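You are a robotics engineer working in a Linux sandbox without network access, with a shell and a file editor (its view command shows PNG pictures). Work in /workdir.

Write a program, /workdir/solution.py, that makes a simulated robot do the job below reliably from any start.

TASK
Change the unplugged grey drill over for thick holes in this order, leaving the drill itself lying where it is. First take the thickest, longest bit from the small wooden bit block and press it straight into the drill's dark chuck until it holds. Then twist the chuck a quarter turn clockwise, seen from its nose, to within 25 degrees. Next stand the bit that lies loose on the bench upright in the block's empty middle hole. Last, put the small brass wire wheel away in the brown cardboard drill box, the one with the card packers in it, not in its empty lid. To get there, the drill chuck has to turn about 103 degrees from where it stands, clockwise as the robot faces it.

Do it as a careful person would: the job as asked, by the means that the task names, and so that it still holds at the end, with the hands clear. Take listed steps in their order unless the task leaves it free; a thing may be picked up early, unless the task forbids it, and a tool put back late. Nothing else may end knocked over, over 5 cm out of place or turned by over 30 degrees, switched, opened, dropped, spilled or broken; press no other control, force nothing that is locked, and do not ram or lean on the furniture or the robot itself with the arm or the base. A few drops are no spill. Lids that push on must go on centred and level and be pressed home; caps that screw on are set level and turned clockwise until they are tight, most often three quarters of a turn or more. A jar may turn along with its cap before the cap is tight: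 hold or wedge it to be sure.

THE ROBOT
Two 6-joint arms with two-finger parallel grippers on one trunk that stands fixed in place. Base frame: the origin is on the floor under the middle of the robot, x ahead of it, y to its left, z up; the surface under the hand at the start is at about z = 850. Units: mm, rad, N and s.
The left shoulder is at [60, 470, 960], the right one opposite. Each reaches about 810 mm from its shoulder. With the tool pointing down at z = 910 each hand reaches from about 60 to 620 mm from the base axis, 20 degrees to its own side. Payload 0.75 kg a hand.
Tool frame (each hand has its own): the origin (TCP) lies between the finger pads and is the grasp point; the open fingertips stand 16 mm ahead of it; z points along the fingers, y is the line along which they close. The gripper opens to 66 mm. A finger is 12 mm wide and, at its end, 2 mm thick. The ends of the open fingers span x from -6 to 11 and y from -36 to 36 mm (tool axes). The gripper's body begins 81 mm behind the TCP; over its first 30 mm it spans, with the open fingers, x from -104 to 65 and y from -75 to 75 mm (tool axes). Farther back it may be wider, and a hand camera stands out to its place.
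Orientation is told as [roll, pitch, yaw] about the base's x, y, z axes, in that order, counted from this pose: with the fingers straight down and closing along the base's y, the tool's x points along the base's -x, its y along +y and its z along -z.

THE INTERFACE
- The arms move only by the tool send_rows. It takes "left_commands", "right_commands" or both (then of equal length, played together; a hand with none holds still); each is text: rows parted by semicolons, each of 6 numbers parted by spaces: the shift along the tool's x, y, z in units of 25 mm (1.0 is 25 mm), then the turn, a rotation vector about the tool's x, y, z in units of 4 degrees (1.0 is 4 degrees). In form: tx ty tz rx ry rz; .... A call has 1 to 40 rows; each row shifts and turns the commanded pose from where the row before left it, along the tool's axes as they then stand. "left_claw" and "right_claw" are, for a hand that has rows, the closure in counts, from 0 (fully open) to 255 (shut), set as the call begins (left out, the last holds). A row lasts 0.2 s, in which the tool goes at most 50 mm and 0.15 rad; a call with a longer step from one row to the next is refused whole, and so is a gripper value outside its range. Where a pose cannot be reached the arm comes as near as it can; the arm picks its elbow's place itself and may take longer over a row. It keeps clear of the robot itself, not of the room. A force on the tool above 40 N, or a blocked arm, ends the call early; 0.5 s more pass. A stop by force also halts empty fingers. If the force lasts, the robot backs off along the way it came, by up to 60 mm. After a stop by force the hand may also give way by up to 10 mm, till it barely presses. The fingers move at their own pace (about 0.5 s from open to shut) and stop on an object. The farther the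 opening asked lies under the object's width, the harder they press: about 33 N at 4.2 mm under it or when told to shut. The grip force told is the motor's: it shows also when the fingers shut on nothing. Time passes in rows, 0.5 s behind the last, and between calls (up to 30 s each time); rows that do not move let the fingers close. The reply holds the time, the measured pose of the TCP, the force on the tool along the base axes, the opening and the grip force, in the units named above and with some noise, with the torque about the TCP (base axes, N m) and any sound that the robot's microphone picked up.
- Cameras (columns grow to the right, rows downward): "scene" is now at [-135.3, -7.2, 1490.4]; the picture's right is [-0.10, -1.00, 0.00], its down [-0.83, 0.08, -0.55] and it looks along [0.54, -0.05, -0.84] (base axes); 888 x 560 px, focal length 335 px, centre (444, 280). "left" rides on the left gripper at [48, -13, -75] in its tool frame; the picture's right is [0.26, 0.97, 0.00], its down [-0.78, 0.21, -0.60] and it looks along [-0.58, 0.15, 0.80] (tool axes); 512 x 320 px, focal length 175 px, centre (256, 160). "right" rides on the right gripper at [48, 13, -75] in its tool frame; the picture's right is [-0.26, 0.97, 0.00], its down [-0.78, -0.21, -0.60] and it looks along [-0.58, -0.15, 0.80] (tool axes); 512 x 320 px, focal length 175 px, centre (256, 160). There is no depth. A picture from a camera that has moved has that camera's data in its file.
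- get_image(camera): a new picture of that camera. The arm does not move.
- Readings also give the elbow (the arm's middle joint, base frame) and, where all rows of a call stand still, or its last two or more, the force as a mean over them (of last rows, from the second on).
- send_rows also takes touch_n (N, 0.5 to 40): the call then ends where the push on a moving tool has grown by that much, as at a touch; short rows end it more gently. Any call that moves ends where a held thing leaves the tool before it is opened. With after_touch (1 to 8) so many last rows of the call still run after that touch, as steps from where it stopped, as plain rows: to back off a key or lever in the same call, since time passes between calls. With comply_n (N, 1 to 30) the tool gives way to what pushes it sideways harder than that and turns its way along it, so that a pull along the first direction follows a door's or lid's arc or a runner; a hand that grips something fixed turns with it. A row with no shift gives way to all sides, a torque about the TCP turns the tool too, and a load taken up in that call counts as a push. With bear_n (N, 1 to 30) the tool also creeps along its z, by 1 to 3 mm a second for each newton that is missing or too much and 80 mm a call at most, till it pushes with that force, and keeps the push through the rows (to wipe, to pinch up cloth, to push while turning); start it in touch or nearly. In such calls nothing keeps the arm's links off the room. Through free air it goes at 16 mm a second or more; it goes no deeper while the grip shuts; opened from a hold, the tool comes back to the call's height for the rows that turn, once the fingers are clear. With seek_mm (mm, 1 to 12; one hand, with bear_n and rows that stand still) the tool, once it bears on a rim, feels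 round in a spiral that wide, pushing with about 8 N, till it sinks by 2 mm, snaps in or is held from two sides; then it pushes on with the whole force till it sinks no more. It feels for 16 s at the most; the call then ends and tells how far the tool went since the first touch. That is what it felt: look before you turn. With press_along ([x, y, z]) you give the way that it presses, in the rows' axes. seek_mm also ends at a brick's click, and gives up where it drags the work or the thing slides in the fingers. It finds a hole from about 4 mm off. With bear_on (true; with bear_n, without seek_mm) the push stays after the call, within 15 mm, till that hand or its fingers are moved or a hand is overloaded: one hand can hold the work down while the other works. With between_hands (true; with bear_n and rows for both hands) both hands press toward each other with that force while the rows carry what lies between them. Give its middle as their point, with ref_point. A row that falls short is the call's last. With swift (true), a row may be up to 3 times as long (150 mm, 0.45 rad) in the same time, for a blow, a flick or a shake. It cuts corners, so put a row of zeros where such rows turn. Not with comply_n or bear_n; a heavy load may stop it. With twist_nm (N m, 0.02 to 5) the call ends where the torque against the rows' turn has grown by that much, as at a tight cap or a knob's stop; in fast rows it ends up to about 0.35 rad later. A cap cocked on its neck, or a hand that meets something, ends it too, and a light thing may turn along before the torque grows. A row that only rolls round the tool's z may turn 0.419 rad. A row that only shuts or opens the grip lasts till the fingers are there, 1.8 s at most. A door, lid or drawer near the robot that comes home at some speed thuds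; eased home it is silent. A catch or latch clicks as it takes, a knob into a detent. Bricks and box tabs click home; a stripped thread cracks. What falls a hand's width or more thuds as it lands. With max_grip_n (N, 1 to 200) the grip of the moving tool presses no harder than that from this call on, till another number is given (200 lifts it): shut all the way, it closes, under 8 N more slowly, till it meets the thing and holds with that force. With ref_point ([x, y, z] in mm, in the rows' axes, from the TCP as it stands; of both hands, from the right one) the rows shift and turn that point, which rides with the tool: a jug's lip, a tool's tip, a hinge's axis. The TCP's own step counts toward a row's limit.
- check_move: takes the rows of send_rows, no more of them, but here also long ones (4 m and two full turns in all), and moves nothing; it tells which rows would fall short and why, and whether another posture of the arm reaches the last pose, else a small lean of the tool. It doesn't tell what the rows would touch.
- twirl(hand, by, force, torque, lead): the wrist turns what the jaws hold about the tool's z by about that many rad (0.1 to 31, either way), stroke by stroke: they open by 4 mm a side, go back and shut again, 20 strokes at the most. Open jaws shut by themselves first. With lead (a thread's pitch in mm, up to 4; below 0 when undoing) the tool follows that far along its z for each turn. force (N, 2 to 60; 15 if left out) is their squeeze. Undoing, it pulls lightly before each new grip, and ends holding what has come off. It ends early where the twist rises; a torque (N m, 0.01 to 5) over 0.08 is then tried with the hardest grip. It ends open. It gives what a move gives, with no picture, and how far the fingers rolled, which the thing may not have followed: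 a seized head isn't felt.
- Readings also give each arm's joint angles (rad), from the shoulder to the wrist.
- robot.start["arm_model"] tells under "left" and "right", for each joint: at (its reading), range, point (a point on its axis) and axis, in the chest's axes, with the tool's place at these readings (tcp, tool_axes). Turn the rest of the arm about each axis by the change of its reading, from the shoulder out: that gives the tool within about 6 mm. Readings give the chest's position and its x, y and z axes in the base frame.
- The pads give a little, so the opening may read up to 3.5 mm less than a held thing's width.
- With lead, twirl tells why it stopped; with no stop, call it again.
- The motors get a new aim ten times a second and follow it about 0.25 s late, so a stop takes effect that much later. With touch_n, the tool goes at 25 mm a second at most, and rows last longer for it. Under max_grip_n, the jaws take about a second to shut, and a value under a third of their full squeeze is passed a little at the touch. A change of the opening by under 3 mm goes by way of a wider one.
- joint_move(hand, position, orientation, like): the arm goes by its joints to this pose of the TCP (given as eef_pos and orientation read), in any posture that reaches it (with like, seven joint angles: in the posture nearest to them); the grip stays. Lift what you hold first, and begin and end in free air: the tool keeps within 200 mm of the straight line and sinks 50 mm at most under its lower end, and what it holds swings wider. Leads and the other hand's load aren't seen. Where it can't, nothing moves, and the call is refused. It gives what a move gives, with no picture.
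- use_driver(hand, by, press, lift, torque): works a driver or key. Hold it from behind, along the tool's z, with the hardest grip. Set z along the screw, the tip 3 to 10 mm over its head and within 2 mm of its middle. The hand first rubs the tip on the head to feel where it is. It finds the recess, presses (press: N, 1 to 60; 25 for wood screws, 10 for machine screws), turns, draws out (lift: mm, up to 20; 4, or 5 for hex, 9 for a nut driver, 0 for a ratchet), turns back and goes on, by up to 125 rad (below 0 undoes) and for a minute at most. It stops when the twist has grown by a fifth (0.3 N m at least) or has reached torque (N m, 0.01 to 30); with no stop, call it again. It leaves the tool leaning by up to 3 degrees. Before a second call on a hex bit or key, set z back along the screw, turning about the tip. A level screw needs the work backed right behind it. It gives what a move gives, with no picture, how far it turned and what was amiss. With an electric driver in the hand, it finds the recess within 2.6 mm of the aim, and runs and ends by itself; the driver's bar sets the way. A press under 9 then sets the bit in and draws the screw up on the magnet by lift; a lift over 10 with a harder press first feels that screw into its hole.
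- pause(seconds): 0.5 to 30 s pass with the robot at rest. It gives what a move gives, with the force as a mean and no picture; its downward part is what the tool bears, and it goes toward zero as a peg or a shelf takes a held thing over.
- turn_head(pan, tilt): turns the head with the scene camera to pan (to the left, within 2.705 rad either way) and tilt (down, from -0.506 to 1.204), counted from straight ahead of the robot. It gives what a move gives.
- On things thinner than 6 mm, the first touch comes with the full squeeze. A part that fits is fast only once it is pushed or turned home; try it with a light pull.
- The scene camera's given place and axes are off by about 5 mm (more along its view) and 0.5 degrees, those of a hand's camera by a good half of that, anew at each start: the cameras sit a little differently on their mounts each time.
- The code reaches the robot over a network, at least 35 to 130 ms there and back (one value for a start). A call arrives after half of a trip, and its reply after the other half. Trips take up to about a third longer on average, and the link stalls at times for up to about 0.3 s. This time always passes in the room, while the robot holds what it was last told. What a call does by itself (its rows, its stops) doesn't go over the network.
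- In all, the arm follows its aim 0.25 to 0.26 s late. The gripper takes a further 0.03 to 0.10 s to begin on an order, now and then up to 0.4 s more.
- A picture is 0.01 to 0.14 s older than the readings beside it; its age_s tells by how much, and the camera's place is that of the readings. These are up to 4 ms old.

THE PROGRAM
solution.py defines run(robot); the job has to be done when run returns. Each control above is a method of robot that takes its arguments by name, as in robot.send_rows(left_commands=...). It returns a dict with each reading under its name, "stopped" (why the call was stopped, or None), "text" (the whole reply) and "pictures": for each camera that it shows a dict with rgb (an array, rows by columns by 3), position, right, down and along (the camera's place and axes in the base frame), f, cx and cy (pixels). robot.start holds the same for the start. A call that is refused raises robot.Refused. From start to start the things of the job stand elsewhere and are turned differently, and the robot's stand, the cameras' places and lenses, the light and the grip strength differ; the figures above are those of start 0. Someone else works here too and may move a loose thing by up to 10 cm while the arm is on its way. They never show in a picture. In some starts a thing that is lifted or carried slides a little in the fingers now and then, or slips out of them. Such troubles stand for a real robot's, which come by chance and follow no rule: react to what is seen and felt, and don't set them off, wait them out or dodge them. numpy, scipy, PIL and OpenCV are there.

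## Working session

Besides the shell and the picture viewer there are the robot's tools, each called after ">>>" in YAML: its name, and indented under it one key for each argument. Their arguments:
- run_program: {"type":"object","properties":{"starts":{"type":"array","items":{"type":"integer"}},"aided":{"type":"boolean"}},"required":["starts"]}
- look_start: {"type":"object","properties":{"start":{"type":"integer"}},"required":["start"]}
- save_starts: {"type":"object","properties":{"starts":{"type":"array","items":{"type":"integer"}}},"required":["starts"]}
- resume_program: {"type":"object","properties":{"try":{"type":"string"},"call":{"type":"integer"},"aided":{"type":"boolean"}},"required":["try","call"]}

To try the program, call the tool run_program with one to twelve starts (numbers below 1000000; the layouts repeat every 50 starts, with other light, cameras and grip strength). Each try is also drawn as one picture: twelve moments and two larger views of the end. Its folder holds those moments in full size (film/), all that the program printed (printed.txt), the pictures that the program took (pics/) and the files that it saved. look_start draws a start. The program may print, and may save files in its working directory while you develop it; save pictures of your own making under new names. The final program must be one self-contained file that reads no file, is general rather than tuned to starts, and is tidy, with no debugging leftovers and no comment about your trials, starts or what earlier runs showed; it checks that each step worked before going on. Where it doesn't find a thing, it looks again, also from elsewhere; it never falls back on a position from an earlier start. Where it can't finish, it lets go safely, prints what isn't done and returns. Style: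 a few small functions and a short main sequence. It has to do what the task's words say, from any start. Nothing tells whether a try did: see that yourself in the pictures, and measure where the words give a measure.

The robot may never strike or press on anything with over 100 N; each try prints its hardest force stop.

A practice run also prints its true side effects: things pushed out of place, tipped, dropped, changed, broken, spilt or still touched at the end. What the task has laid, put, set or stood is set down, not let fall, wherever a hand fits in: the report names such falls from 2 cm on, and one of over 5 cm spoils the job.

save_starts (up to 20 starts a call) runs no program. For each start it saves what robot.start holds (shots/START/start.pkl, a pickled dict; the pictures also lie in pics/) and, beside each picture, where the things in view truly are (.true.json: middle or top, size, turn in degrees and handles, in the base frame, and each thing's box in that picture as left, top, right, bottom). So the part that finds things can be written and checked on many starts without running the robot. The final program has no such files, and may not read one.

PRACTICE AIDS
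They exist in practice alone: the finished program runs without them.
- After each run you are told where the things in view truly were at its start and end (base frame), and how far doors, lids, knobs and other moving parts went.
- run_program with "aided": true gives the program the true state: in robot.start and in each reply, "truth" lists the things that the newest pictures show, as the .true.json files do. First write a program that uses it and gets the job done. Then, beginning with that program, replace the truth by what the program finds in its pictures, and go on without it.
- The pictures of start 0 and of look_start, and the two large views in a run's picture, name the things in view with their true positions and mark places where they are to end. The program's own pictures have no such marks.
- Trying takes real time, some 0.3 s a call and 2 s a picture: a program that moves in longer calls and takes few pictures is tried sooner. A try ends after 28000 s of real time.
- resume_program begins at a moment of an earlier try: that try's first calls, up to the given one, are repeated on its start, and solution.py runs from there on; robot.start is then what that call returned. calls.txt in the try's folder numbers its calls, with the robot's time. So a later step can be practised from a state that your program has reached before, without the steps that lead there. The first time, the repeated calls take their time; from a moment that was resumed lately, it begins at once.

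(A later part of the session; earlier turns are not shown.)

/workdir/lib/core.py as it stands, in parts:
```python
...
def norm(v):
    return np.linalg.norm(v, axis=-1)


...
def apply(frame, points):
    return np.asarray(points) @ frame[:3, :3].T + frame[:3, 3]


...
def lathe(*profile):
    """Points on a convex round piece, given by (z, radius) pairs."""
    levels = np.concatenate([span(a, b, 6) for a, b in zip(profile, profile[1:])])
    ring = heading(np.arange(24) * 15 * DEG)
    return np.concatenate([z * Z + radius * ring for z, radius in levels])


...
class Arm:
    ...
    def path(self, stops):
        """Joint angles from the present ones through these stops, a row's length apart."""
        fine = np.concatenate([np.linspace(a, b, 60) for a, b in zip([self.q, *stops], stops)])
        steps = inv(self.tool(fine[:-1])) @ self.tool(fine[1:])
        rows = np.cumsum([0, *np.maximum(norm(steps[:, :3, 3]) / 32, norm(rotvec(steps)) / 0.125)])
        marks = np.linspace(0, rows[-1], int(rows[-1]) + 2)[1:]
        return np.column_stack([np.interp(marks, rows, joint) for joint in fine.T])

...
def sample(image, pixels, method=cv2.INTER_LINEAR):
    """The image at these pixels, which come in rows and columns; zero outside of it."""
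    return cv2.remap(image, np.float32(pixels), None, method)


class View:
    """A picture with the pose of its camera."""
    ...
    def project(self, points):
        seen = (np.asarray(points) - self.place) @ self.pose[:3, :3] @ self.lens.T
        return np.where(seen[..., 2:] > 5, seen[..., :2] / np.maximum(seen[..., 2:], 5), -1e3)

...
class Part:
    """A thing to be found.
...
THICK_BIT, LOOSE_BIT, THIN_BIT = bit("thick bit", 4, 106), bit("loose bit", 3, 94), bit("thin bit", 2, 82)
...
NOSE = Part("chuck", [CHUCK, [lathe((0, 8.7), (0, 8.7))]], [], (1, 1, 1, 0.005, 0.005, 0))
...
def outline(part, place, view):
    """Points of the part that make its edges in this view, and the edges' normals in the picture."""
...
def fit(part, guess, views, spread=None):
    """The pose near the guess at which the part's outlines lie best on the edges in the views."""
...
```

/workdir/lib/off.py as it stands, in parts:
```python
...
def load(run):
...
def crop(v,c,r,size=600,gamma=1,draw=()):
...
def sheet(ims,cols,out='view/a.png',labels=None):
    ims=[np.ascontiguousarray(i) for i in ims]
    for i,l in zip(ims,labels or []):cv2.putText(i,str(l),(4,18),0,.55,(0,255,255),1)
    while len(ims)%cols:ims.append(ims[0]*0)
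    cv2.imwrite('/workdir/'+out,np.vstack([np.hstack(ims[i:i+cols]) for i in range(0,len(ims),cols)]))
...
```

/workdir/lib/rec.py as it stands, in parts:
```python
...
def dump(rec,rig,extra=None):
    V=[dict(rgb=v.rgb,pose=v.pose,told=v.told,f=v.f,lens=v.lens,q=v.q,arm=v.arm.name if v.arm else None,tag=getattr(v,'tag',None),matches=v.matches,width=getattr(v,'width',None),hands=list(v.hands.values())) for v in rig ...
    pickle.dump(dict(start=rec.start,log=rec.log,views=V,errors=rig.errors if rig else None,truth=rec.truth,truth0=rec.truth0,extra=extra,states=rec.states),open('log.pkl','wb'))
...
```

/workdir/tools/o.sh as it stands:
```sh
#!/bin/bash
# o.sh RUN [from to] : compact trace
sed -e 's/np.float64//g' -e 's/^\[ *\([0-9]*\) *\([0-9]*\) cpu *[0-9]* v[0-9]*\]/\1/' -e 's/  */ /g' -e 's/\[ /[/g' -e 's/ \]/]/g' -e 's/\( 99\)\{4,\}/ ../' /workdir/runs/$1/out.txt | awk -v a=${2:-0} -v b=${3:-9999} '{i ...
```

```bash
cd /workdir; grep -l "seek_mm" exp/* runs/*/solution.py | tr '\n' ' '; echo; grep -l "bear_n" exp/* runs/*/solution.py | tr '\n' ' '; echo; grep -c . runs/022_start0/solution.py; grep -n "^def " runs/022_start0/solution.py | sed -n 28,80p | tr '\n' ' '
```

```text
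exp/e5.py exp/e8.py runs/013_start0/solution.py runs/013_start2/solution.py runs/014_start0/solution.py runs/014_start2/solution.py runs/018_start0/solution.py runs/018_start14/solution.py runs/018_start9/solution.py runs/019_start0/solution.py runs/019_start14/solution.py runs/019_start9/solution.py 
exp/e5.py exp/e8.py runs/013_start0/solution.py runs/013_start2/solution.py runs/014_start0/solution.py runs/014_start2/solution.py runs/018_start0/solution.py runs/018_start14/solution.py runs/018_start9/solution.py runs/019_start0/solution.py runs/019_start14/solution.py runs/019_start9/solution.py 
1112
622:def outline(part, place, view): 636:def rim(piece, place, view): 653:def varied(place, change): 660:def profiles(part, place, view): 679:def climb(score, best, scatter): 692:def fit(part, guess, views, spread=None): 706:def clearness(part, place, views): 712:def right_way_round(part, place, views): 932:def bit_hold(point, slant, reach): 938:def take(room, arm, part, views, holds, opening): 959:def set_down(room, arm, spots): 979:def take_lying_bit(room, part): 986:def take_thick_bit(room): 1003:def take_wheel(room, views): 1010:def in_box(room, part): 1014:def side_look(room, count=1): 1023:def gauge(room): 1036:def check_hold(arm, view): 1044:def check_seated(room, part): 1060:def press_home(room, roll): 1077:def insert_thick_bit(room): 1108:def chuck_grip(drill, roll, lean, camera): 1114:def plan_stroke(room): 1126:def twist_stroke(room): 1148:def at_hole(room, way, depth, forward, lean, aside=0): 1155:def dip_into_hole(room, way, aside): 1170:def insert_loose_bit(room): 1202:def look_round(room): 1211:def chuck_thick_bit(room): 1220:def twist_chuck(room): 1229:def stand_loose_bit(room): 1239:def box_wheel(room): 1254:def clear_hands(room): 1263:def back_off(room, arm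): 1280:def attempt(step, room, times=6): 1293:def run(robot): 1303:def drop(room,arm,rec,name): 1306:def extra(room,arm,rec,name): 1308:def drops(rec): 1332:def main(rec): 
```

```bash
cd /workdir; grep -n "seek_mm" -B12 -A6 exp/e8.py | cut -c1-170 | head -70; sed -n 1060,1106p runs/022_start0/solution.py | cut -c1-150; grep -il "hold_chuck\|steady" runs/02[0-6]*/solution.py | tr '\n' ' '; grep -i -h "seek\|felt\|spiral" runs/019_start*/out.txt runs/019_start*/printed.txt runs/018_start*/printed.txt 2>/dev/null | cut -c1-260 | head -12
```

```text
57-    for pp,yaw,pitch in (((-15,45,40),-90,-10),((-15,35,45),-70,10)):
58-        V=P(p+pp,yaw,pitch)
59-        if yaw==-90:L.swing(L.joints(shifted(V,30*Z+100*Y)))
60-        L.move(V);lk(L,'show',1)
61-    L.move(shifted(L.tool(),50*Z+150*Y))
62-    hole=C('drill bit block')+15*Z
63-    T=best(R,[P(hole,y,-60) for y in (rec.truth['drill bit block']['yaw']+d for d in (70,90,110,-70,-90,-110))]);T=shifted(T,-T[:3,:3]@tip)
64-    R.move(shifted(R.tool(),70*Z));R.swing(R.joints(shifted(T,120*Z)));R.move(shifted(T,30*Z));lk(R,'over',1);R.move(shifted(T,8*Z),5);S(R,shifted(T,5*Z),tip);lk(R,'ov
65-    print(tr(rec,'medium drill bit'),apply(R.tool(),tip-47*sh),hole)
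66-    T=shifted(T,hole+52*Z-C('medium drill bit'));S(R,shifted(T,2*Z),tip,.25,20);lk(R,'over');print(tr(rec,'medium drill bit'))
67-    S(R,shifted(T,-2*Z),tip,.5,4);lk(R,'touch');print(tr(rec,'medium drill bit'),tr(rec,'drill bit block'))
68-    if C('medium drill bit')[2]>925.5:
69:        r=R.send([R.aim]*3,bear_n=3,seek_mm=3,press_along=list(sh));print({k:v for k,v in r.items() if 'went' in k},rec.t)
70-        R.aim,R.command=R.q,R.read_chain(R.q)[2]
71-    else: R.move(shifted(T,-19*Z),2)
72-    lk(R,'stood');print(tr(rec,'medium drill bit'),tr(rec,'drill bit block'))
73-    R.grip(30);R.move(shifted(R.tool(),-60*R.tool()[:3,2]),10);lk(R,'mfree');R.move(shifted(R.tool(),120*Z));print(tr(rec,'medium drill bit'),tr(rec,'drill bit block')
74-    w=C('wire wheel');az=np.arctan2(*(w-L.shoulder)[1::-1])/DEG
75-    for y,pi in ((az-60,-10),(az,20)): L.swing(L.joints(P(w+120*Z,y,pi)));lk(L,'wheel',1)
def press_home(room, roll):
    """Presses the bit in ever harder till it snaps, the left camera watching that the drill stays."""
    arm, tip, chuck = room.right, room.right.hold[:3, 3], room.places[DRILL]
    room.sounds, depth, force = "", -1, 0
    while force < (22 if depth > 5 else 7) and depth < CHUCK_DEPTH + 12:
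        arm.press(ahead(chuck, depth + 2, roll) @ inv(arm.hold), tip, force * chuck[:3, 2])
        before, depth = depth, apply(inv(chuck) @ arm.tool(), tip)[2]
        force += 2 if depth < before + 0.7 else 0.2
        if "snap" in room.sounds:
            break
        room.confirm(DRILL, [room.look(room.left)], (0.2, 1.5, 1.5, 0.01, 0.003, 0))
        if (inv(chuck) @ room.places[DRILL])[2, 3] > 5:
            break
    if "snap" not in room.sounds:
        raise Trouble("the thick bit did not go home in the chuck")


def insert_thick_bit(room):
    """Lines the bit in the right hand up with the chuck, presses it home and lets go."""
    arm = room.right
    views = room.locate(DRILL, room.left, 240, 1)
    room.park(room.left)

    def before_chuck(distance, roll):
        return ahead(room.places[DRILL], -distance, roll) @ inv(arm.hold)

    _, way, roll = room.choose([((roll - 0.5) ** 2, arm, [before_chuck(d, roll) for d in (25, 10, -CHUCK_DEPTH)], roll)
                                for roll in np.arange(0, 50, 5) * DEG])
    room.travel(arm, shifted(way[0], 20 * Z))
    if not room.confirm(DRILL, views + gauge(room), (1, 2, 2, 0.01, 0.01, 0)):
        raise Trouble("the drill is no longer where it was")
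    arm.move(before_chuck(12, roll))
    arm.settle(before_chuck(8, roll), arm.hold[:3, 3], 1.5)
    arm.relax()
    close = [*side_look(room), room.look(arm)]
    check_hold(arm, close[1])
    room.places[DRILL] = fit(NOSE, room.places[DRILL], close)
    if clearness(NOSE, room.places[DRILL], close) < room.CLEAR:
        raise Trouble("the drill is no longer where it was")
    arm.hold = fit(THICK_BIT, arm.hold, [view.riding(arm) for view in close], (0.7, 0.7, 1, 0.01, 0.01, 0))
    arm.settle(before_chuck(1, roll), arm.hold[:3, 3], 0.6, 12)
    press_home(room, roll)
    room.seated.add(THICK_BIT)
    arm.grip(28)
    room.park(room.left)
    arm.withdraw()
```

```bash
cd /workdir; cat lib/off.py | head -70; tools/o.sh 038_start54 84 150 | cut -c1-125 | grep -v "fit.*\(drill\|chuck\)" | head -48
```

```text
"""Dev only: load logs offline."""
import sys,pickle;sys.path.insert(0,'/workdir/lib')
from core import *
np.set_printoptions(precision=2,suppress=True,linewidth=200)
class Fake:
    def __init__(s,start): s.start=start
def load(run):
    import glob
    D=pickle.load(open(glob.glob(f'/workdir/runs/{run}/log.pkl')[0],'rb'))
    rig=Room(Fake(D['start']))
    H=[]
    for n,k,r in D['log']:
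        if 'left_eef_pos' in r: rig.left.note(r);rig.right.note(r)
        if n=='get_image':H.append({a:(a.q,a.width) for a in (rig.left,rig.right)})
    for d,h in zip(D['views'],H):
        T=d['told'];v=View(dict(rgb=d['rgb'],f=d['f'],cx=d['lens'][0,2]+.5,cy=d['lens'][1,2]+.5,position=T[:3,3],right=T[:3,0],down=T[:3,1],along=T[:3,2]),getattr(rig,d['arm']) if d['arm'] else None)
        v.tag=d['tag'];v.hands=dict(zip((rig.left,rig.right),d['hands'])) if run>='020' else h;v.matches=d['matches'];rig.views.append(v)
        if d.get('width') is not None: v.width=d['width']
        if rig.reference is None and v.arm is None: rig.reference=v
    rig.errors=D['errors'];rig.assume(rig.errors)
    return rig,D
def crop(v,c,r,size=600,gamma=1,draw=()):
    u=v.project(c) if len(c)==3 else np.array(c,float)
    if len(c)==3: r=r*v.f/max(20,(np.array(c)-v.place)@v.pose[:3,2])
    s=size/(2*r);M=np.array([[s,0,size/2-s*u[0]],[0,s,size/2-s*u[1]]])
    im=cv2.warpAffine(v.rgb,M,(size,size),flags=cv2.INTER_CUBIC)
    im=np.ascontiguousarray((255*(im/255.)**gamma).astype(np.uint8)[...,::-1])
    for pts,col in draw:
        pts=np.asarray(pts)
        if not len(pts):continue
        for p in (v.project(pts.reshape(-1,3)) if pts.shape[-1]==3 else pts):
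            cv2.circle(im,tuple(int(a*16) for a in np.clip(M@[*p,1],-1e5,1e5)),20,col,-1,cv2.LINE_AA,4)
    return im
def sheet(ims,cols,out='view/a.png',labels=None):
    ims=[np.ascontiguousarray(i) for i in ims]
    for i,l in zip(ims,labels or []):cv2.putText(i,str(l),(4,18),0,.55,(0,255,255),1)
    while len(ims)%cols:ims.append(ims[0]*0)
    cv2.imwrite('/workdir/'+out,np.vstack([np.hstack(ims[i:i+cols]) for i in range(0,len(ims),cols)]))
def rect(v,o,ex,ey,xr,yr,s,gamma=.55,grid=10):
    xs=np.arange(xr[0],xr[1],1/s);ys=np.arange(yr[0],yr[1],1/s)
    P=np.array(o)+xs[None,:,None]*ex+ys[:,None,None]*ey
    uv=v.project(P).astype(np.float32)
    im=cv2.remap(v.rgb,uv[...,0],uv[...,1],cv2.INTER_CUBIC)
    im=np.ascontiguousarray((255*(im/255.)**gamma).astype(np.uint8)[...,::-1]);g=im.copy()
    if grid:
      for x in range(int(np.ceil(xr[0]/grid))*grid,xr[1],grid):cv2.line(g,(int((x-xr[0])*s),0),(int((x-xr[0])*s),9999),(0,255,0) if x else (0,0,255))
      for y in range(int(np.ceil(yr[0]/grid))*grid,yr[1],grid):cv2.line(g,(0,int((y-yr[0])*s)),(9999,int((y-yr[0])*s)),(0,255,0) if y else (0,0,255))
    return cv2.addWeighted(im,.6,g,.4,0)

def shot(k):
    import json,glob
    S=pickle.load(open(f'/workdir/shots/{k}/start.pkl','rb'));rig=Rig(Fake(S))
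    v=View(S['pictures']['scene']);rig.keep(v)
    J=json.load(open(glob.glob(f'/workdir/shots/{k}/**/*scene*.true.json',recursive=True)[0]))
    J=J if isinstance(J,list) else [x for x in J.values() if isinstance(x,list)][0]
    return rig,{t['name']+('_top' if 'top' in t else ''):t for t in J}
def show(m,lo,hi):
    return cv2.applyColorMap(np.uint8(np.clip((m-lo)/(hi-lo),0,1)*255).T[::-1,::-1].copy(),cv2.COLORMAP_VIRIDIS)
def ground(R):
    R.bare=np.concatenate([v.hit(v.matches[0]) for v in R.views[:15] if v.matches]);R.front=np.percentile(R.bare[:,0],.3)-20
def places_at(R,D,fitno):
    P={p.name:p for p in(DRILL,BLOCK,THICK_BIT,LOOSE_BIT,WHEEL,BOX)}
    for f in D['extra']['fits'][:fitno]:
        if f['by']=='confirm' and f['part'] in P:R.places[P[f['part']]]=f['result']
def drawn(v,part,place,r=70,size=400,gamma=.7):
    return crop(v,apply(place,part.middle),r,size,gamma,[(apply(place,outline(part,place,v)[0]),(0,255,0))])
def surveyed(run):
    import os
    R,D=load(run);ground(R);f=f'/tmp/surveyed_{run}.pkl';P=(DRILL,BLOCK,LOOSE_BIT,WHEEL,BOX)
    if not os.path.exists(f):
85 fit#13 thick bit [44.7 -0.7 38.2] d [0.8 -0.7 -0.9] c 0.75 [0.74 0.7] err [0. -1.2 1.1]
85 fit#14 thick bit [44.7 -0.7 38.1] d [0. 0. -0.1] c 0.75 [0.74 0.7] err [-0.1 -1.2 1.1]
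89 fit#17 thick bit [44.6 -0.6 37.4] d [0.5 0.1 -0.4] c 0.71 [0.7 0.66] err [-1.1 -2.2 0.8]
89 SIGHT [3.6 -0.2 -20.3] drill [417 -20 883] 90.0 90 electric [544 13 877] 0.0 11 trig -0.0
98 settle right 8 [0.4 -0.7 0.1] drill [517 -147 865] 27.0 0
99 press right [0. -0. -0.] at [409. -21.5 881.] gap [4.7 -1.3 1.6] F [-12.9, -14.7, 2.8] thick [357 -19 888] -98.0 82
100 press right [1. -0. -0.] at [409. -21.9 881.] gap [4.7 -0.9 3.1] F [-7.9, -7.0, -7.7] thick [357 -20 888] -97.0 82
101 press right [1. -0. -0.] at [409.2 -22. 881.5] gap [4.6 -1.8 4.1] F [-2.2, 7.3, -8.0] thick [357 -20 888] -97.0 81
102 press right [1. -0. -0.] at [409.2 -21.7 882.] gap [4.5 -0.1 3.6] F [-5.8, -1.7, -4.6] thick [358 -19 889] -98.0 81
103 press right [1. -0. -0.] at [409.4 -21.4 882.6] gap [4.3 -1.4 1.9] F [-3.6, 3.1, -4.6] thick [358 -19 889] -99.0 81
107 fit#20 thick bit [43.8 0.4 38.4] d [-1.3 1. 0.] c 0.54 [0.51 0.53] err [-0.9 -1.6 1.1]
107 SIGHT [-2. -0.9 -2.1] drill [417 -20 884] 90.0 90 electric [544 14 877] 0.0 11 trig -0.0
112 fit#23 thick bit [45.3 0.3 39.8] d [-0. -0.1 2.] c 0.64 [0.59 0.65] err [1.4 -2. 0.1]
112 SIGHT [-4. 0.1 -10.] drill [417 -20 884] 90.0 90 electric [544 14 877] 0.0 11 trig -0.0
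116 settle right 3 [0.2 0. -0.4] drill [517 -147 865] 27.0 0
117 press right [0. -0. -0.] at [411. -22.7 881.4] gap [3.1 -0.1 1.6] F [-10.7, -15.8, 3.3] thick [358 -21 889] -97.0 81
118 press right [1. -0. -0.] at [411.1 -21.9 881.6] gap [3.1 -0.8 2.9] F [-4.2, -3.7, -9.3] thick [358 -20 890] -97.0 80
119 press right [1. -0. -0.] at [411.6 -22.1 882.8] gap [2.5 -1.7 3.2] F [2.2, 13.4, -6.7] thick [358 -20 891] -97.0 80
120 press right [1. -0. -0.] at [411.5 -22.1 883.7] gap [2.6 0.3 2.3] F [-5.1, -5.7, -9.9] thick [358 -20 892] -98.0 79
121 press right [1. -0. -0.] at [411.8 -22.1 884.4] gap [2.3 -0.7 0.6] F [-4.1, -0.9, -1.0] thick [358 -20 892] -98.0 79
125 fit#26 thick bit [44.6 0.6 40.7] d [-1.1 0.2 -0.] c 0.53 [0.5 0.52] err [0.8 -1.7 -0.2]
125 SIGHT [-0.6 -0.2 -0.1] drill [417 -20 884] 90.0 90 electric [544 14 877] 0.0 11 trig -0.0
130 fit#29 thick bit [44.6 0.1 41.1] d [-0.3 -0.4 0.3] c 0.60 [0.56 0.61] err [1.4 -1.4 -0.3]
130 SIGHT [-2. -0.2 -7.3] drill [417 -20 884] 90.0 90 electric [544 14 877] 0.0 11 trig -0.0
136 settle right 5 [-0.1 -0.3 0.2] drill [517 -147 865] 27.0 0
137 press right [0. -0. -0.] at [414.3 -22.7 883.8] gap [0. -0.2 -0.9] F [-8.4, -12.4, 2.3] thick [361 -21 892] -96.0 80
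138 press right [1. -0. -0.] at [414.3 -23.3 883.] gap [0. 0.4 1.4] F [1.5, 3.4, -4.8] thick [361 -21 891] -96.0 81
139 press right [1. -0. -0.] at [413.9 -23.3 883.1] gap [0.4 -0.6 2.8] F [6.3, 15.8, -8.3] thick [360 -21 892] -96.0 81
140 press right [1. -0. -0.] at [413.9 -23.3 883.6] gap [0.5 1.4 2.3] F [-2.0, -4.8, -8.2] thick [360 -22 892] -96.0 80
141 press right [1. -0. -0.] at [415. -22.8 885.3] gap [-0.7 -0.1 -0.5] F [2.1, 10.8, -5.5] thick [361 -21 894] -98.0 78
145 fit#32 thick bit [43.2 0.2 42.7] d [-2.2 0.1 0.] c 0.45 [0.47 0.4] err [0.9 -1.3 0.]
145 SIGHT [-0.1 -0.2 2.8] drill [417 -20 884] 90.0 90 electric [544 14 877] 0.0 11 trig -0.0
146 press right [1. -0. -0.] at [416.4 -20.9 890.3] gap [0.1 -1.2 -6.4] F [-0.5, 2.2, 6.4] thick [362 -18 898] -102.0 74
150 fit#35 thick bit [39.7 1.4 46.4] d [-5.1 1.2 0.] c 0.33 [0.42 0.22] err [1.6 -1.6 -2.1]
150 SIGHT [0.6 0.8 3.2] drill [417 -18 884] 89.0 90 electric [545 14 877] -1.0 11 trig -0.0
```

```bash
cd /workdir; cat > tools/mouth.py <<'EOF'
"""mouth.py RUN fitno... : crops of bit fits (right on top, left below)"""
import sys;sys.path.insert(0,'/workdir/lib')
from off import *
R,D=load(sys.argv[1]);F=D['extra']['fits'];r=int(sys.argv[2]);nos=list(map(int,sys.argv[3:]));rows=[[],[]]
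for n in nos:
    f=F[n];g=F[n-1]
    for k in 0,1:
        v=R.views[f['ids'][k]];w=copy(v);w.free=v.free;w.pose=f['poses'][k]
        u=copy(v);u.pose=g['poses'][k]
        d=[(w.project(apply(f['result'],outline(THICK_BIT,f['result'],w)[0])),(0,255,0))]
        if g['part']=='chuck':d.append((u.project(apply(g['result'],outline(NOSE,g['result'],u)[0])),(0,0,255)))
        rows[k].append(crop(w,apply(f['result'],-r/4*Z),r,380,.55,d))
sheet(rows[0]+rows[1],len(nos),labels=nos)
EOF
python3 tools/mouth.py 038_start54 45 17 20 32 35; tools/o.sh 038_start54 150 175 | cut -c1-125 | grep -v "fit.*\(drill\|chuck\)"
```

```text
150 fit#35 thick bit [39.7 1.4 46.4] d [-5.1 1.2 0.] c 0.33 [0.42 0.22] err [1.6 -1.6 -2.1]
150 SIGHT [0.6 0.8 3.2] drill [417 -18 884] 89.0 90 electric [545 14 877] -1.0 11 trig -0.0
151 press right [1. -0. -0.] at [416.3 -16.8 886.8] gap [1.1 -3.2 -2.9] F [0.0, 0.3, 2.6] thick [362 -14 893] -97.0 79
155 fit#38 thick bit [37. 1.3 48.8] d [-3.5 -0.1 -0.] c 0.48 [0.46 0.48] err [2. -1.7 0.1]
155 SIGHT [-0.4 -0.4 3.7] drill [418 -14 884] 88.0 90 electric [546 15 877] -2.0 11 trig -0.0
156 press right [1. -0. -0.] at [418. -17.1 884.3] gap [0.3 0.8 -0.4] F [-5.1, -18.1, 3.0] thick [363 -13 885] -92.0 88
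160 fit#41 thick bit [36.5 0.2 49.2] d [-0.7 -1.1 -0.] c 0.48 [0.46 0.47] err [1.4 -2.2 -0.7]
160 SIGHT [0.2 -0.9 5.6] drill [418 -14 884] 88.0 90 electric [546 15 877] -2.0 11 trig -0.0
161 press right [2. -0. -0.] at [420.6 -16.5 883.8] gap [-0.3 0. 0.1] F [-5.8, -16.0, 3.0] thick [366 -13 884] -92.0 89
165 fit#44 thick bit [36.5 -0.3 49.2] d [-0. -0.4 0.] c 0.44 [0.42 0.43] err [2.3 -1.6 -0.7]
165 SIGHT [0.2 -0.5 8.7] drill [418 -14 884] 88.0 90 electric [546 15 877] -2.0 11 trig -0.0
166 press right [2. -0. -0.] at [423. -16.9 883.9] gap [0.3 0.2 -0.] F [-6.1, -8.9, 4.1] thick [368 -13 884] -92.0 89
170 fit#47 thick bit [36.9 -0.3 48.9] d [0.5 -0. -0.] c 0.36 [0.36 0.33] err [2.2 -2. -0.3]
170 SIGHT [0.5 -0.2 11.5] drill [418 -14 884] 88.0 90 electric [546 15 877] -2.0 11 trig -0.0
 [call 171 heard: snap]
171 press right [2. -0. -0.] at [425.8 -17.5 882.9] gap [0.3 0.5 1.1] F [-8.7, -7.1, 1.0] thick [371 -14 883] -92.0 90
175 fit#50 thick bit [38.5 -0. 47.7] d [2. 0.3 0.] c 0.36 [0.38 0.31] err [2.4 -1.2 -1.3]
175 SIGHT [0.6 -0. 12.5] drill [418 -15 884] 88.0 90 electric [546 15 877] -2.0 11 trig -0.0
```

View /workdir/view/a.png

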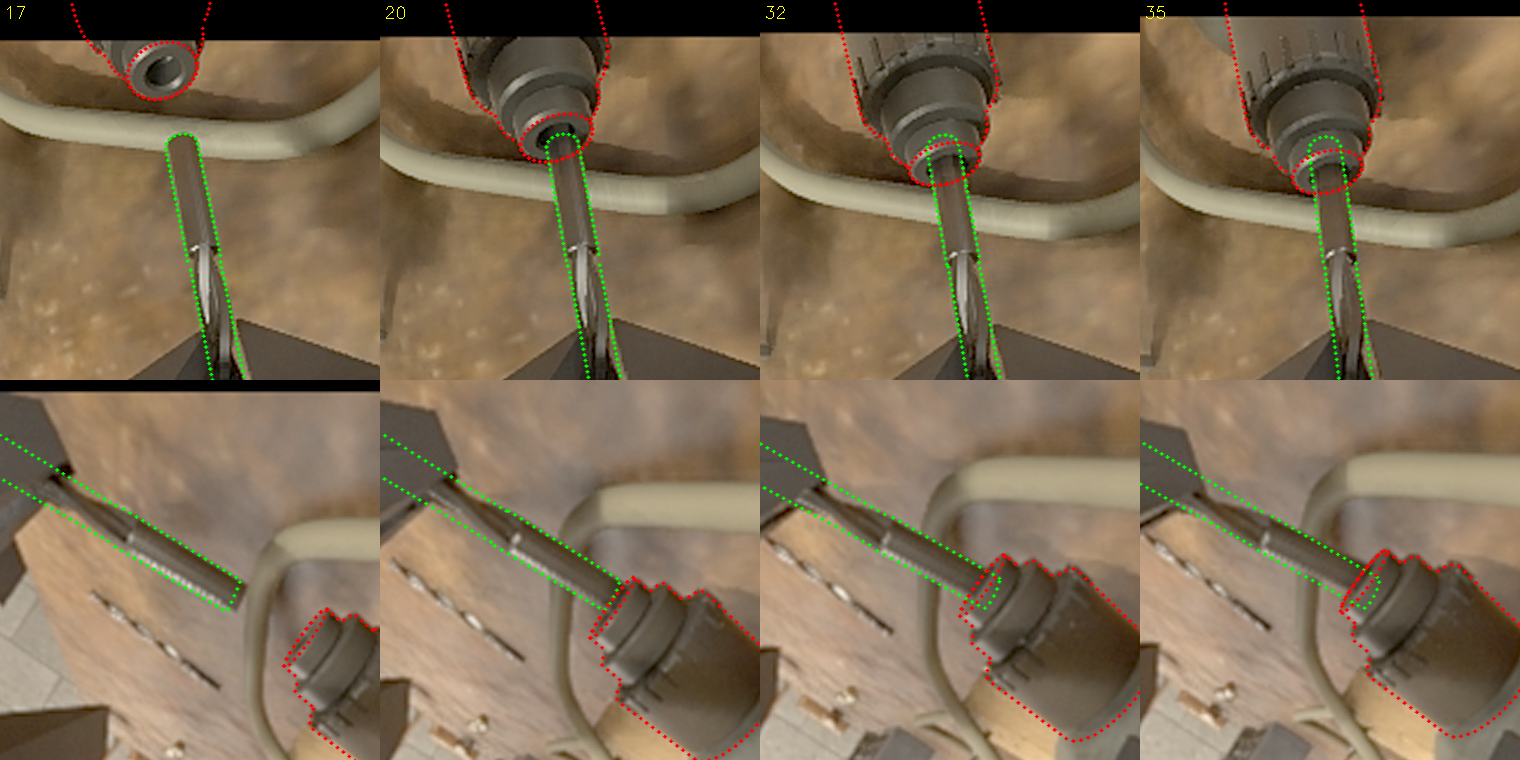

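```bash
cd /workdir; for r in 038_start66 038_start98 032_start107; do tools/o.sh $r | grep -B1 SIGHT | grep -v "^--" | sed -e 's/thick bit.*//' -e 's/drill.*//' | tr '\n' ' ' | sed -e 's/[0-9]* SIGHT//g' -e 's/[0-9]* fit//g'; echo; tools/o.sh $r | grep "choose insert_thick"; done; cat > tools/mouth2.py <<'EOF'
"""mouth2.py r RUN:fitno... : crops of bit fits (right on top, left below)"""
import sys;sys.path.insert(0,'/workdir/lib')
from off import *
r=int(sys.argv[1]);rows=[[],[]];C={}
for a in sys.argv[2:]:
    run,n=a.split(':');n=int(n)
    if run not in C:C={run:load(run)}
    R,D=C[run];F=D['extra']['fits']
    f=F[n];g=F[n-1]
    for k in 0,1:
        v=R.views[f['ids'][k]];w=copy(v);w.free=v.free;w.pose=f['poses'][k]
        u=copy(v);u.pose=g['poses'][k]
        d=[(w.project(apply(f['result'],outline(THICK_BIT,f['result'],w)[0])),(0,255,0))]
        if g['part']=='chuck':d.append((u.project(apply(g['result'],outline(NOSE,g['result'],u)[0])),(0,0,255)))
        rows[k].append(crop(w,apply(f['result'],-r/4*Z),r,380,.55,d))
        print(a,k,apply(inv(g['result']),u.place).round(0))
sheet(rows[0]+rows[1],len(rows[0]),labels=sys.argv[2:])
EOF
```

```text
#17   [0.9 2.8 -19.9]  #20   [-1.4 1.1 -1.2]  #23   [-2.9 2.8 -8.9]  #26   [-0.3 -2.1 -0.9]  #29   [1.6 -2.1 -8.4]  #32   [-1. 1.6 2.4]  #35   [-1.5 1.8 3.1]  #38   [-1.9 1.4 5.4]  #41   [-1.4 0.8 11.2]  #44   [-1.5 1.2 12.1]  
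78 choose insert_thick_bit right clear [8 11 23 34 28 22 91 79 3] q [1.42 0.96 1.07 -1.03 1.11 -0.92] 0.35
#17   [-1.4 2.9 -19.7]  #20   [-0.3 0.6 1.7]  #23   [-2.2 1.3 -5.2]  #26   [-1.2 0.1 1.3]  #29   [-3.4 3.1 -7.3]  #32   [-2. -1.3 0.5]  #35   [-3.1 -0.7 -8.]  #38   [-0.7 0.8 2.7]  #41   [-1.3 1.4 4.2]  #44   [-0.8 0.6 5.1]  #47   [-0.8 1.8 9.4]  #50   [-1.5 1.6 13.3]  
80 choose insert_thick_bit right clear [19 20 41 47 59 27 99 99 3] q [1.15 0.71 1.42 -0.81 0.78 -1.34] 0.17
#17   [0.3 1.9 -16.4]  #20   [-0.8 1.4 1.8]  #23   [-4.7 1.8 -6.8]  #26   [-0.8 -0.5 -1.]  #29   [-3.5 -0.1 -10.7]  #32   [-1.9 -2.1 -3.3]  #35   [-5.2 -1.6 -10.5]  #38   [-1. 0.7 3.6]  #41   [-1.5 1.2 5.3]  #44   [-1.3 0.5 9.4]  #47   [-1.1 0.9 12.]  
80 choose insert_thick_bit right clear [7 10 22 33 27 16 90 77 3] q [1.43 1.02 0.94 -0.98 1.17 -0.82] 0.35
```

```bash
cd /workdir; python3 tools/mouth2.py 32 038_start66:23 038_start66:38 038_start98:29 038_start98:47
```

```text
038_start66:23 0 [ 90.  38. -66.]
038_start66:23 1 [  99. -107.  -43.]
038_start66:38 0 [ 87.  40. -63.]
038_start66:38 1 [  97. -104.  -45.]
038_start98:29 0 [ 94.  29. -69.]
038_start98:29 1 [  57. -126.  -17.]
038_start98:47 0 [ 80.  28. -81.]
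038_start98:47 1 [  55. -122.  -19.]
```

View /workdir/view/a.png

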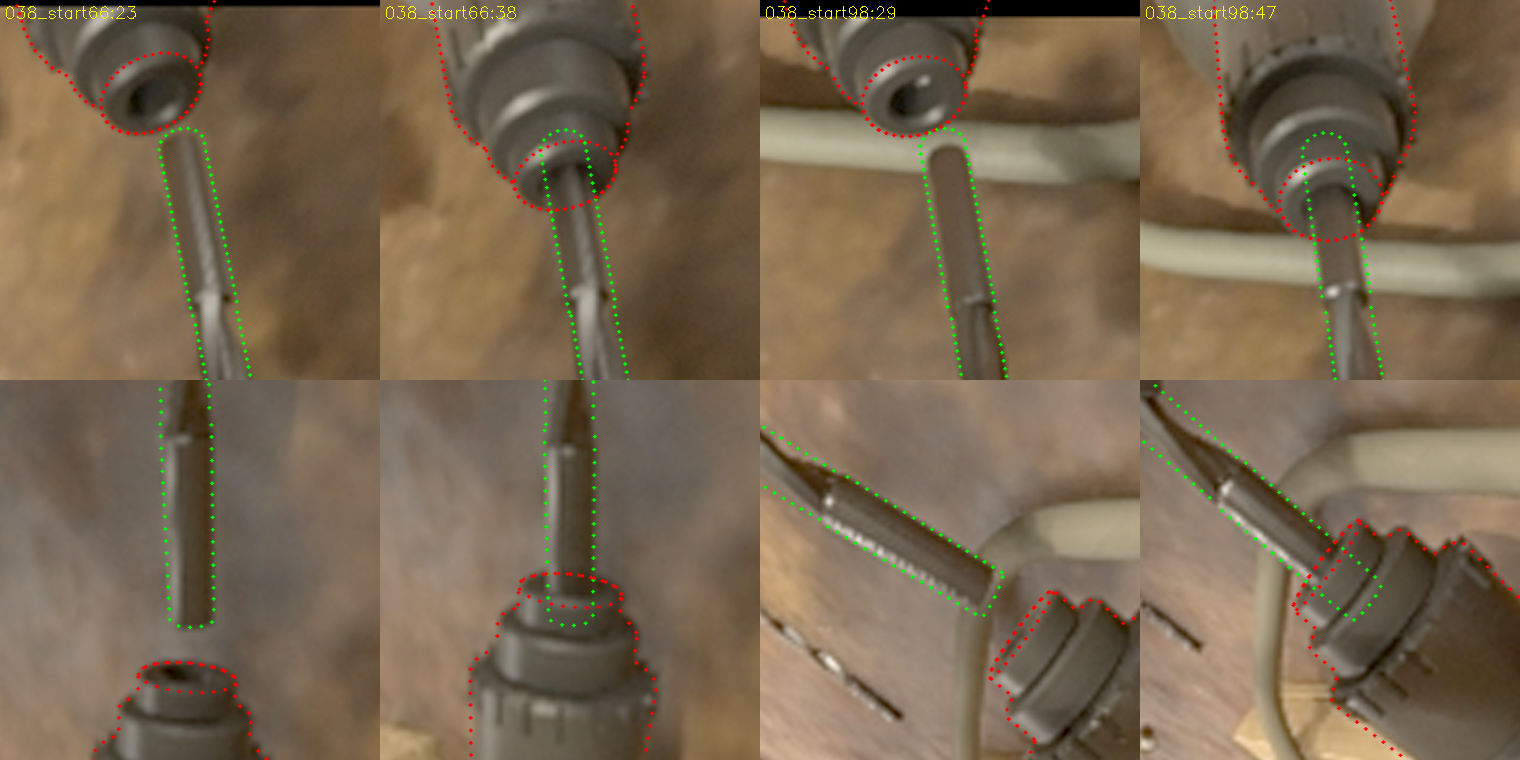

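```bash
cd /workdir; cat > tools/sights.py <<'EOF'
"""collect all sight_mouth calls into /tmp/sights.pkl"""
import sys,glob;sys.path.insert(0,'/workdir/lib')
from off import *
out=[]
for d in sorted(glob.glob('runs/*/log.pkl')):
    run=d.split('/')[1]
    if run[:3] not in sys.argv[1:]:continue
    R,D=load(run);F=D['extra']['fits']
    for n,f in enumerate(F):
        if f['by']=='sight_mouth' and f['part']=='thick bit':
            g=F[n-1];vs=[]
            for k in 0,1:
                v=R.views[f['ids'][k]];vs.append(dict(rgb=v.rgb,lens=v.lens,f=v.f,free=np.uint8(v.free),pose=g['poses'][k],ride=f['poses'][k]))
            out.append(dict(run=run,n=n,call=f['call'],views=vs,drill0=F[n-2]['guess'],drill=F[n-2]['result'],chuck=g['result'],hold0=f['guess'],hold=f['result'],spread=f['spread'],tool=g['poses'][0]@inv(f['poses'][0]),truth=f['truth']))
pickle.dump(out,open('/tmp/sights.pkl','wb'));print(len(out))
EOF
python3 tools/sights.py 026 027 031 032 038
cat > lib/sg.py <<'EOF'
from off import *
S=pickle.load(open('/tmp/sights.pkl','rb'))
def mk(d,ride=False):
    v=View.__new__(View);v.rgb,v.lens,v.f=d['rgb'],d['lens'],d['f'];v.free=np.float32(d['free']);v.pose=d['ride' if ride else 'pose'];return v
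def rel(s,chuck=None,hold=None): return (inv(s['chuck'] if chuck is None else chuck)@s['tool']@(s['hold'] if hold is None else hold))
def unroll(v,place,zs,rs):
    """picture in the plane through the axis that faces the camera; rs are radii of tangent cylinders"""
    e=apply(inv(place),v.place);d=norm(e[:2]);side=np.cross(Z,e*(1,1,0)/d)
    P=zs[:,None,None]*Z+(rs/np.sqrt(1-(rs/d)**2))[None,:,None]*side
    return sample(np.float32(v.rgb),v.project(apply(place,P)),cv2.INTER_CUBIC)
EOF
cat > /tmp/a.py <<'EOF'
import sys;sys.path.insert(0,'/workdir/lib')
from sg import *
ims=[]
for k in 0,1:
  for what,zs,rs in (('chuck',np.arange(-12,48,.1),np.arange(-22,22,.1)),('hold',np.arange(-50,10,.1),np.arange(-10,10,.1))):
    tot=0;g=0;N=0
    for s in S:
        dep=rel(s)[2,3]
        if (what=='hold' or k==1) and dep>-5 or (what=='chuck' and k==0 and dep<-12):continue
        im=unroll(mk(s['views'][k],what=='hold'),s[what],zs,rs);ok=cv2.erode(np.float32(im.sum(-1)>0),np.ones((25,25)))
        sh=np.sqrt(np.maximum(im,0)+4);e=np.sqrt(sum((np.gradient(sh,axis=a)**2).sum(-1) for a in(0,1)))
        g=g+np.minimum(e,.3)*ok;N=N+ok
    g=g/(N+1e-6);im=cv2.applyColorMap(np.uint8(np.clip(g/g.max(),0,1)*255),cv2.COLORMAP_VIRIDIS)
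    for z in range(int(zs[0])//5*5+5,int(zs[-1]),5):
        cv2.putText(im,str(z),(2,int((z-zs[0])*10)+4),0,.4,(255,255,255));im[int((z-zs[0])*10),30::10]=255
    ims.append(im)
    for z0,z1 in ((1,5),(8,13),(18,24),(26,32),(34,40)) if what=='chuck' else ((-12,-3),(-26,-14),(-42,-33)):
        p=g[(zs>z0)&(zs<z1)].mean(0);h=len(p)//2
        print(k,what,z0,z1,rs[:h][p[:h].argmax()].round(2),rs[h:][p[h:].argmax()].round(2))
cv2.imwrite('view/a.png',np.hstack(ims))
EOF
python3 /tmp/a.py
```

```text
225
0 chuck 1 5 -9.0 9.3
0 chuck 8 13 -12.4 12.8
0 chuck 18 24 -16.7 16.6
0 chuck 26 32 -15.5 16.7
0 chuck 34 40 -15.5 16.6
0 hold -12 -3 -3.7 3.7
0 hold -26 -14 -3.5 3.7
0 hold -42 -33 -3.4 3.5
1 chuck 1 5 -9.0 6.3
1 chuck 8 13 -12.5 9.1
1 chuck 18 24 -16.7 14.3
1 chuck 26 32 -15.9 16.0
1 chuck 34 40 -15.9 15.9
1 hold -12 -3 -3.7 2.2
1 hold -26 -14 -3.8 2.2
1 hold -42 -33 -2.1 1.5
```

View /workdir/view/a.png

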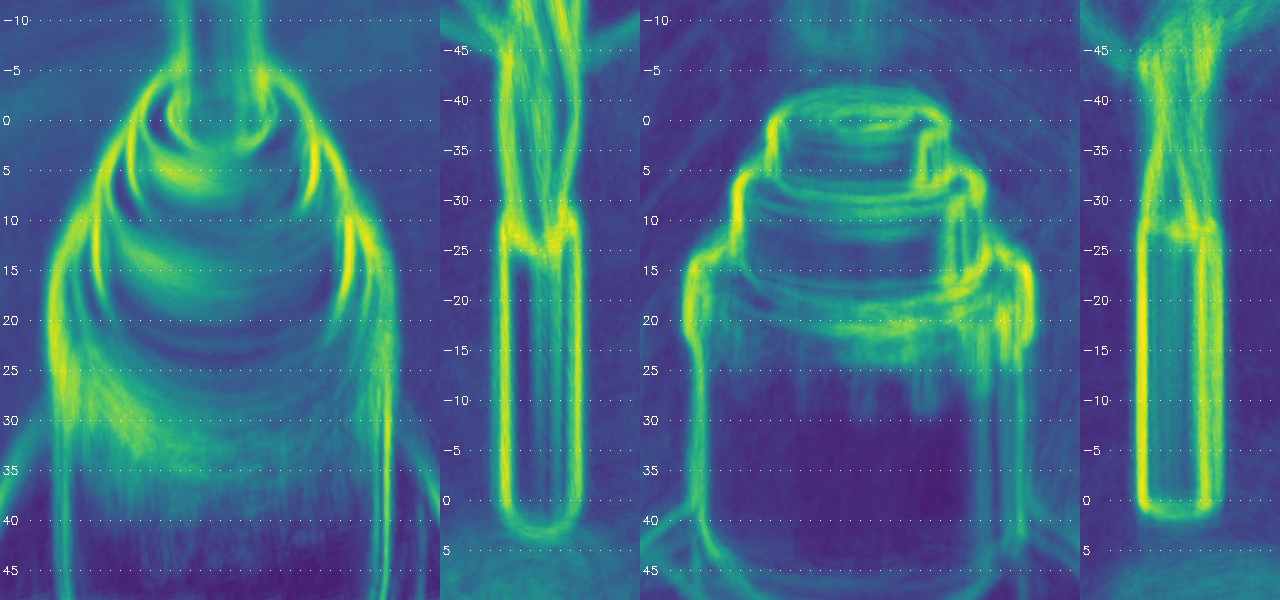

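```bash
cd /workdir; cat > /tmp/b.py <<'EOF'
import sys;sys.path.insert(0,'/workdir/lib')
from sg import *
def nose(r0,r1,r2,r3,mouth=0,face=None):
    C=[lathe((0,r0-.3),(6.5,r0)),lathe((6.5,r1-.3),(15.5,r1)),lathe((15.5,r2),(22,r2)),lathe((22,r3),(43,r3))]
    face=face or r0-.3
    return Part('chuck',[C,[lathe((0,face),(0,face))]]+([[lathe((0,mouth),(0,mouth))]] if mouth else []),[],(1,1,1,.005,.005,0))
def thick(a,b):
    p=Part('b',[[lathe((0,a),(-29,a)),lathe((-29,b),(-103,b),(-106,.3))]],[],(0,)*6);return p
IN=[s for s in S if rel(s)[2,3]>4.5 and norm(rel(s)[:2,3])<4]
print(len(IN),len({s['run'] for s in IN}))
def off(s,c,h):
    r=rel(s,c,h);p,a=r[:3,3],r[:3,2];return (p+a*(2-p[2])/a[2])[:2]
N={'old':NOSE,'new':nose(8.9,12.4,16.6,15.8),'n2':nose(8.7,12.2,16.4,15.6),'n3':nose(9.1,12.6,16.7,16),'n4':nose(8.9,12.4,16.6,15.8,face=8.2)}
B={'old':THICK_BIT,'3.65':thick(3.65,3.4),'3.5':thick(3.5,3.3),'3.65s':Part('b',[[lathe((0,3.65),(-29,3.65))]],[],(0,)*6)}
C={k:[] for k in N};H={k:[] for k in B}
for s in IN:
    vs=[mk(d) for d in s['views']];rs=[mk(d,1) for d in s['views']]
    for k,p in N.items():C[k].append(fit(p,s['drill'],vs))
    for k,p in B.items():H[k].append(fit(p,s['hold0'],rs,s['spread']))
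for a in N:
  for b in B:
    o=np.array([off(s,c,h) for s,c,h in zip(IN,C[a],H[b])]);print(a,b,'mean',o.mean(0),'sd',o.std(0),'med',np.median(norm(o)).round(2),'p90',np.percentile(norm(o),90).round(2))
o=np.array([off(s,c,h) for s,c,h in zip(IN,C['new'],H['3.65'])])
for r in sorted({s['run'] for s in IN}):
    m=np.array([s['run']==r for s in IN]);print(r,m.sum(),o[m].mean(0),o[m].std(0))
EOF
time python3 /tmp/b.py
```

```text
82 17
old old mean [-0.08  0.16] sd [0.67 0.47] med 0.63 p90 1.36
old 3.65 mean [-0.1   0.15] sd [0.71 0.53] med 0.73 p90 1.38
old 3.5 mean [-0.11  0.19] sd [0.8  0.59] med 0.79 p90 1.43
old 3.65s mean [0.04 0.21] sd [1.14 0.62] med 0.74 p90 1.34
new old mean [-0.18  0.31] sd [0.72 0.56] med 0.77 p90 1.6
new 3.65 mean [-0.2  0.3] sd [0.75 0.64] med 0.86 p90 1.55
new 3.5 mean [-0.21  0.34] sd [0.84 0.69] med 0.97 p90 1.65
new 3.65s mean [-0.06  0.36] sd [1.15 0.7 ] med 0.84 p90 1.59
n2 old mean [-0.06  0.43] sd [0.9  0.54] med 0.86 p90 1.79
n2 3.65 mean [-0.08  0.42] sd [0.91 0.63] med 0.89 p90 1.97
n2 3.5 mean [-0.1   0.46] sd [0.98 0.68] med 1.02 p90 1.98
n2 3.65s mean [0.05 0.48] sd [1.24 0.69] med 0.9 p90 1.79
n3 old mean [-0.08  0.21] sd [0.65 0.46] med 0.66 p90 1.23
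n3 3.65 mean [-0.11  0.19] sd [0.69 0.53] med 0.74 p90 1.34
n3 3.5 mean [-0.12  0.24] sd [0.78 0.58] med 0.79 p90 1.41
n3 3.65s mean [0.03 0.26] sd [1.12 0.61] med 0.73 p90 1.31
n4 old mean [0.07 0.32] sd [0.71 0.48] med 0.74 p90 1.36
n4 3.65 mean [0.05 0.3 ] sd [0.72 0.55] med 0.76 p90 1.39
n4 3.5 mean [0.04 0.35] sd [0.78 0.63] med 0.85 p90 1.67
n4 3.65s mean [0.19 0.36] sd [1.11 0.64] med 0.79 p90 1.43
027_start52 4 [0.48 0.05] [0.31 0.38]
027_start58 6 [-0.42 -0.23] [0.22 0.3 ]
027_start65 3 [-1.21  0.11] [0.42 0.12]
027_start68 3 [-0.45 -0.48] [0.06 0.15]
027_start91 4 [-0.45  0.1 ] [0.26 0.45]
027_start94 4 [-0.44  1.44] [0.17 0.39]
032_start104 11 [ 0.13 -0.52] [0.51 0.23]
032_start107 4 [-1.03  0.64] [0.16 0.17]
032_start116 4 [0.56 0.61] [0.24 0.22]
032_start122 11 [-0.6   0.53] [0.96 0.51]
032_start135 3 [-0.32 -0.1 ] [0.25 0.25]
032_start148 5 [0.17 0.85] [0.14 0.32]
038_start54 6 [1.1  1.05] [0.35 0.4 ]
038_start57 3 [0.03 0.66] [0.14 0.19]
038_start66 3 [-1.21  0.15] [0.13 0.28]
038_start81 4 [-0.56  0.15] [0.35 0.39]
038_start98 4 [-0.18  0.6 ] [0.32 0.29]
real	0m33.246s
user	0m33.192s
sys	0m0.204s
```

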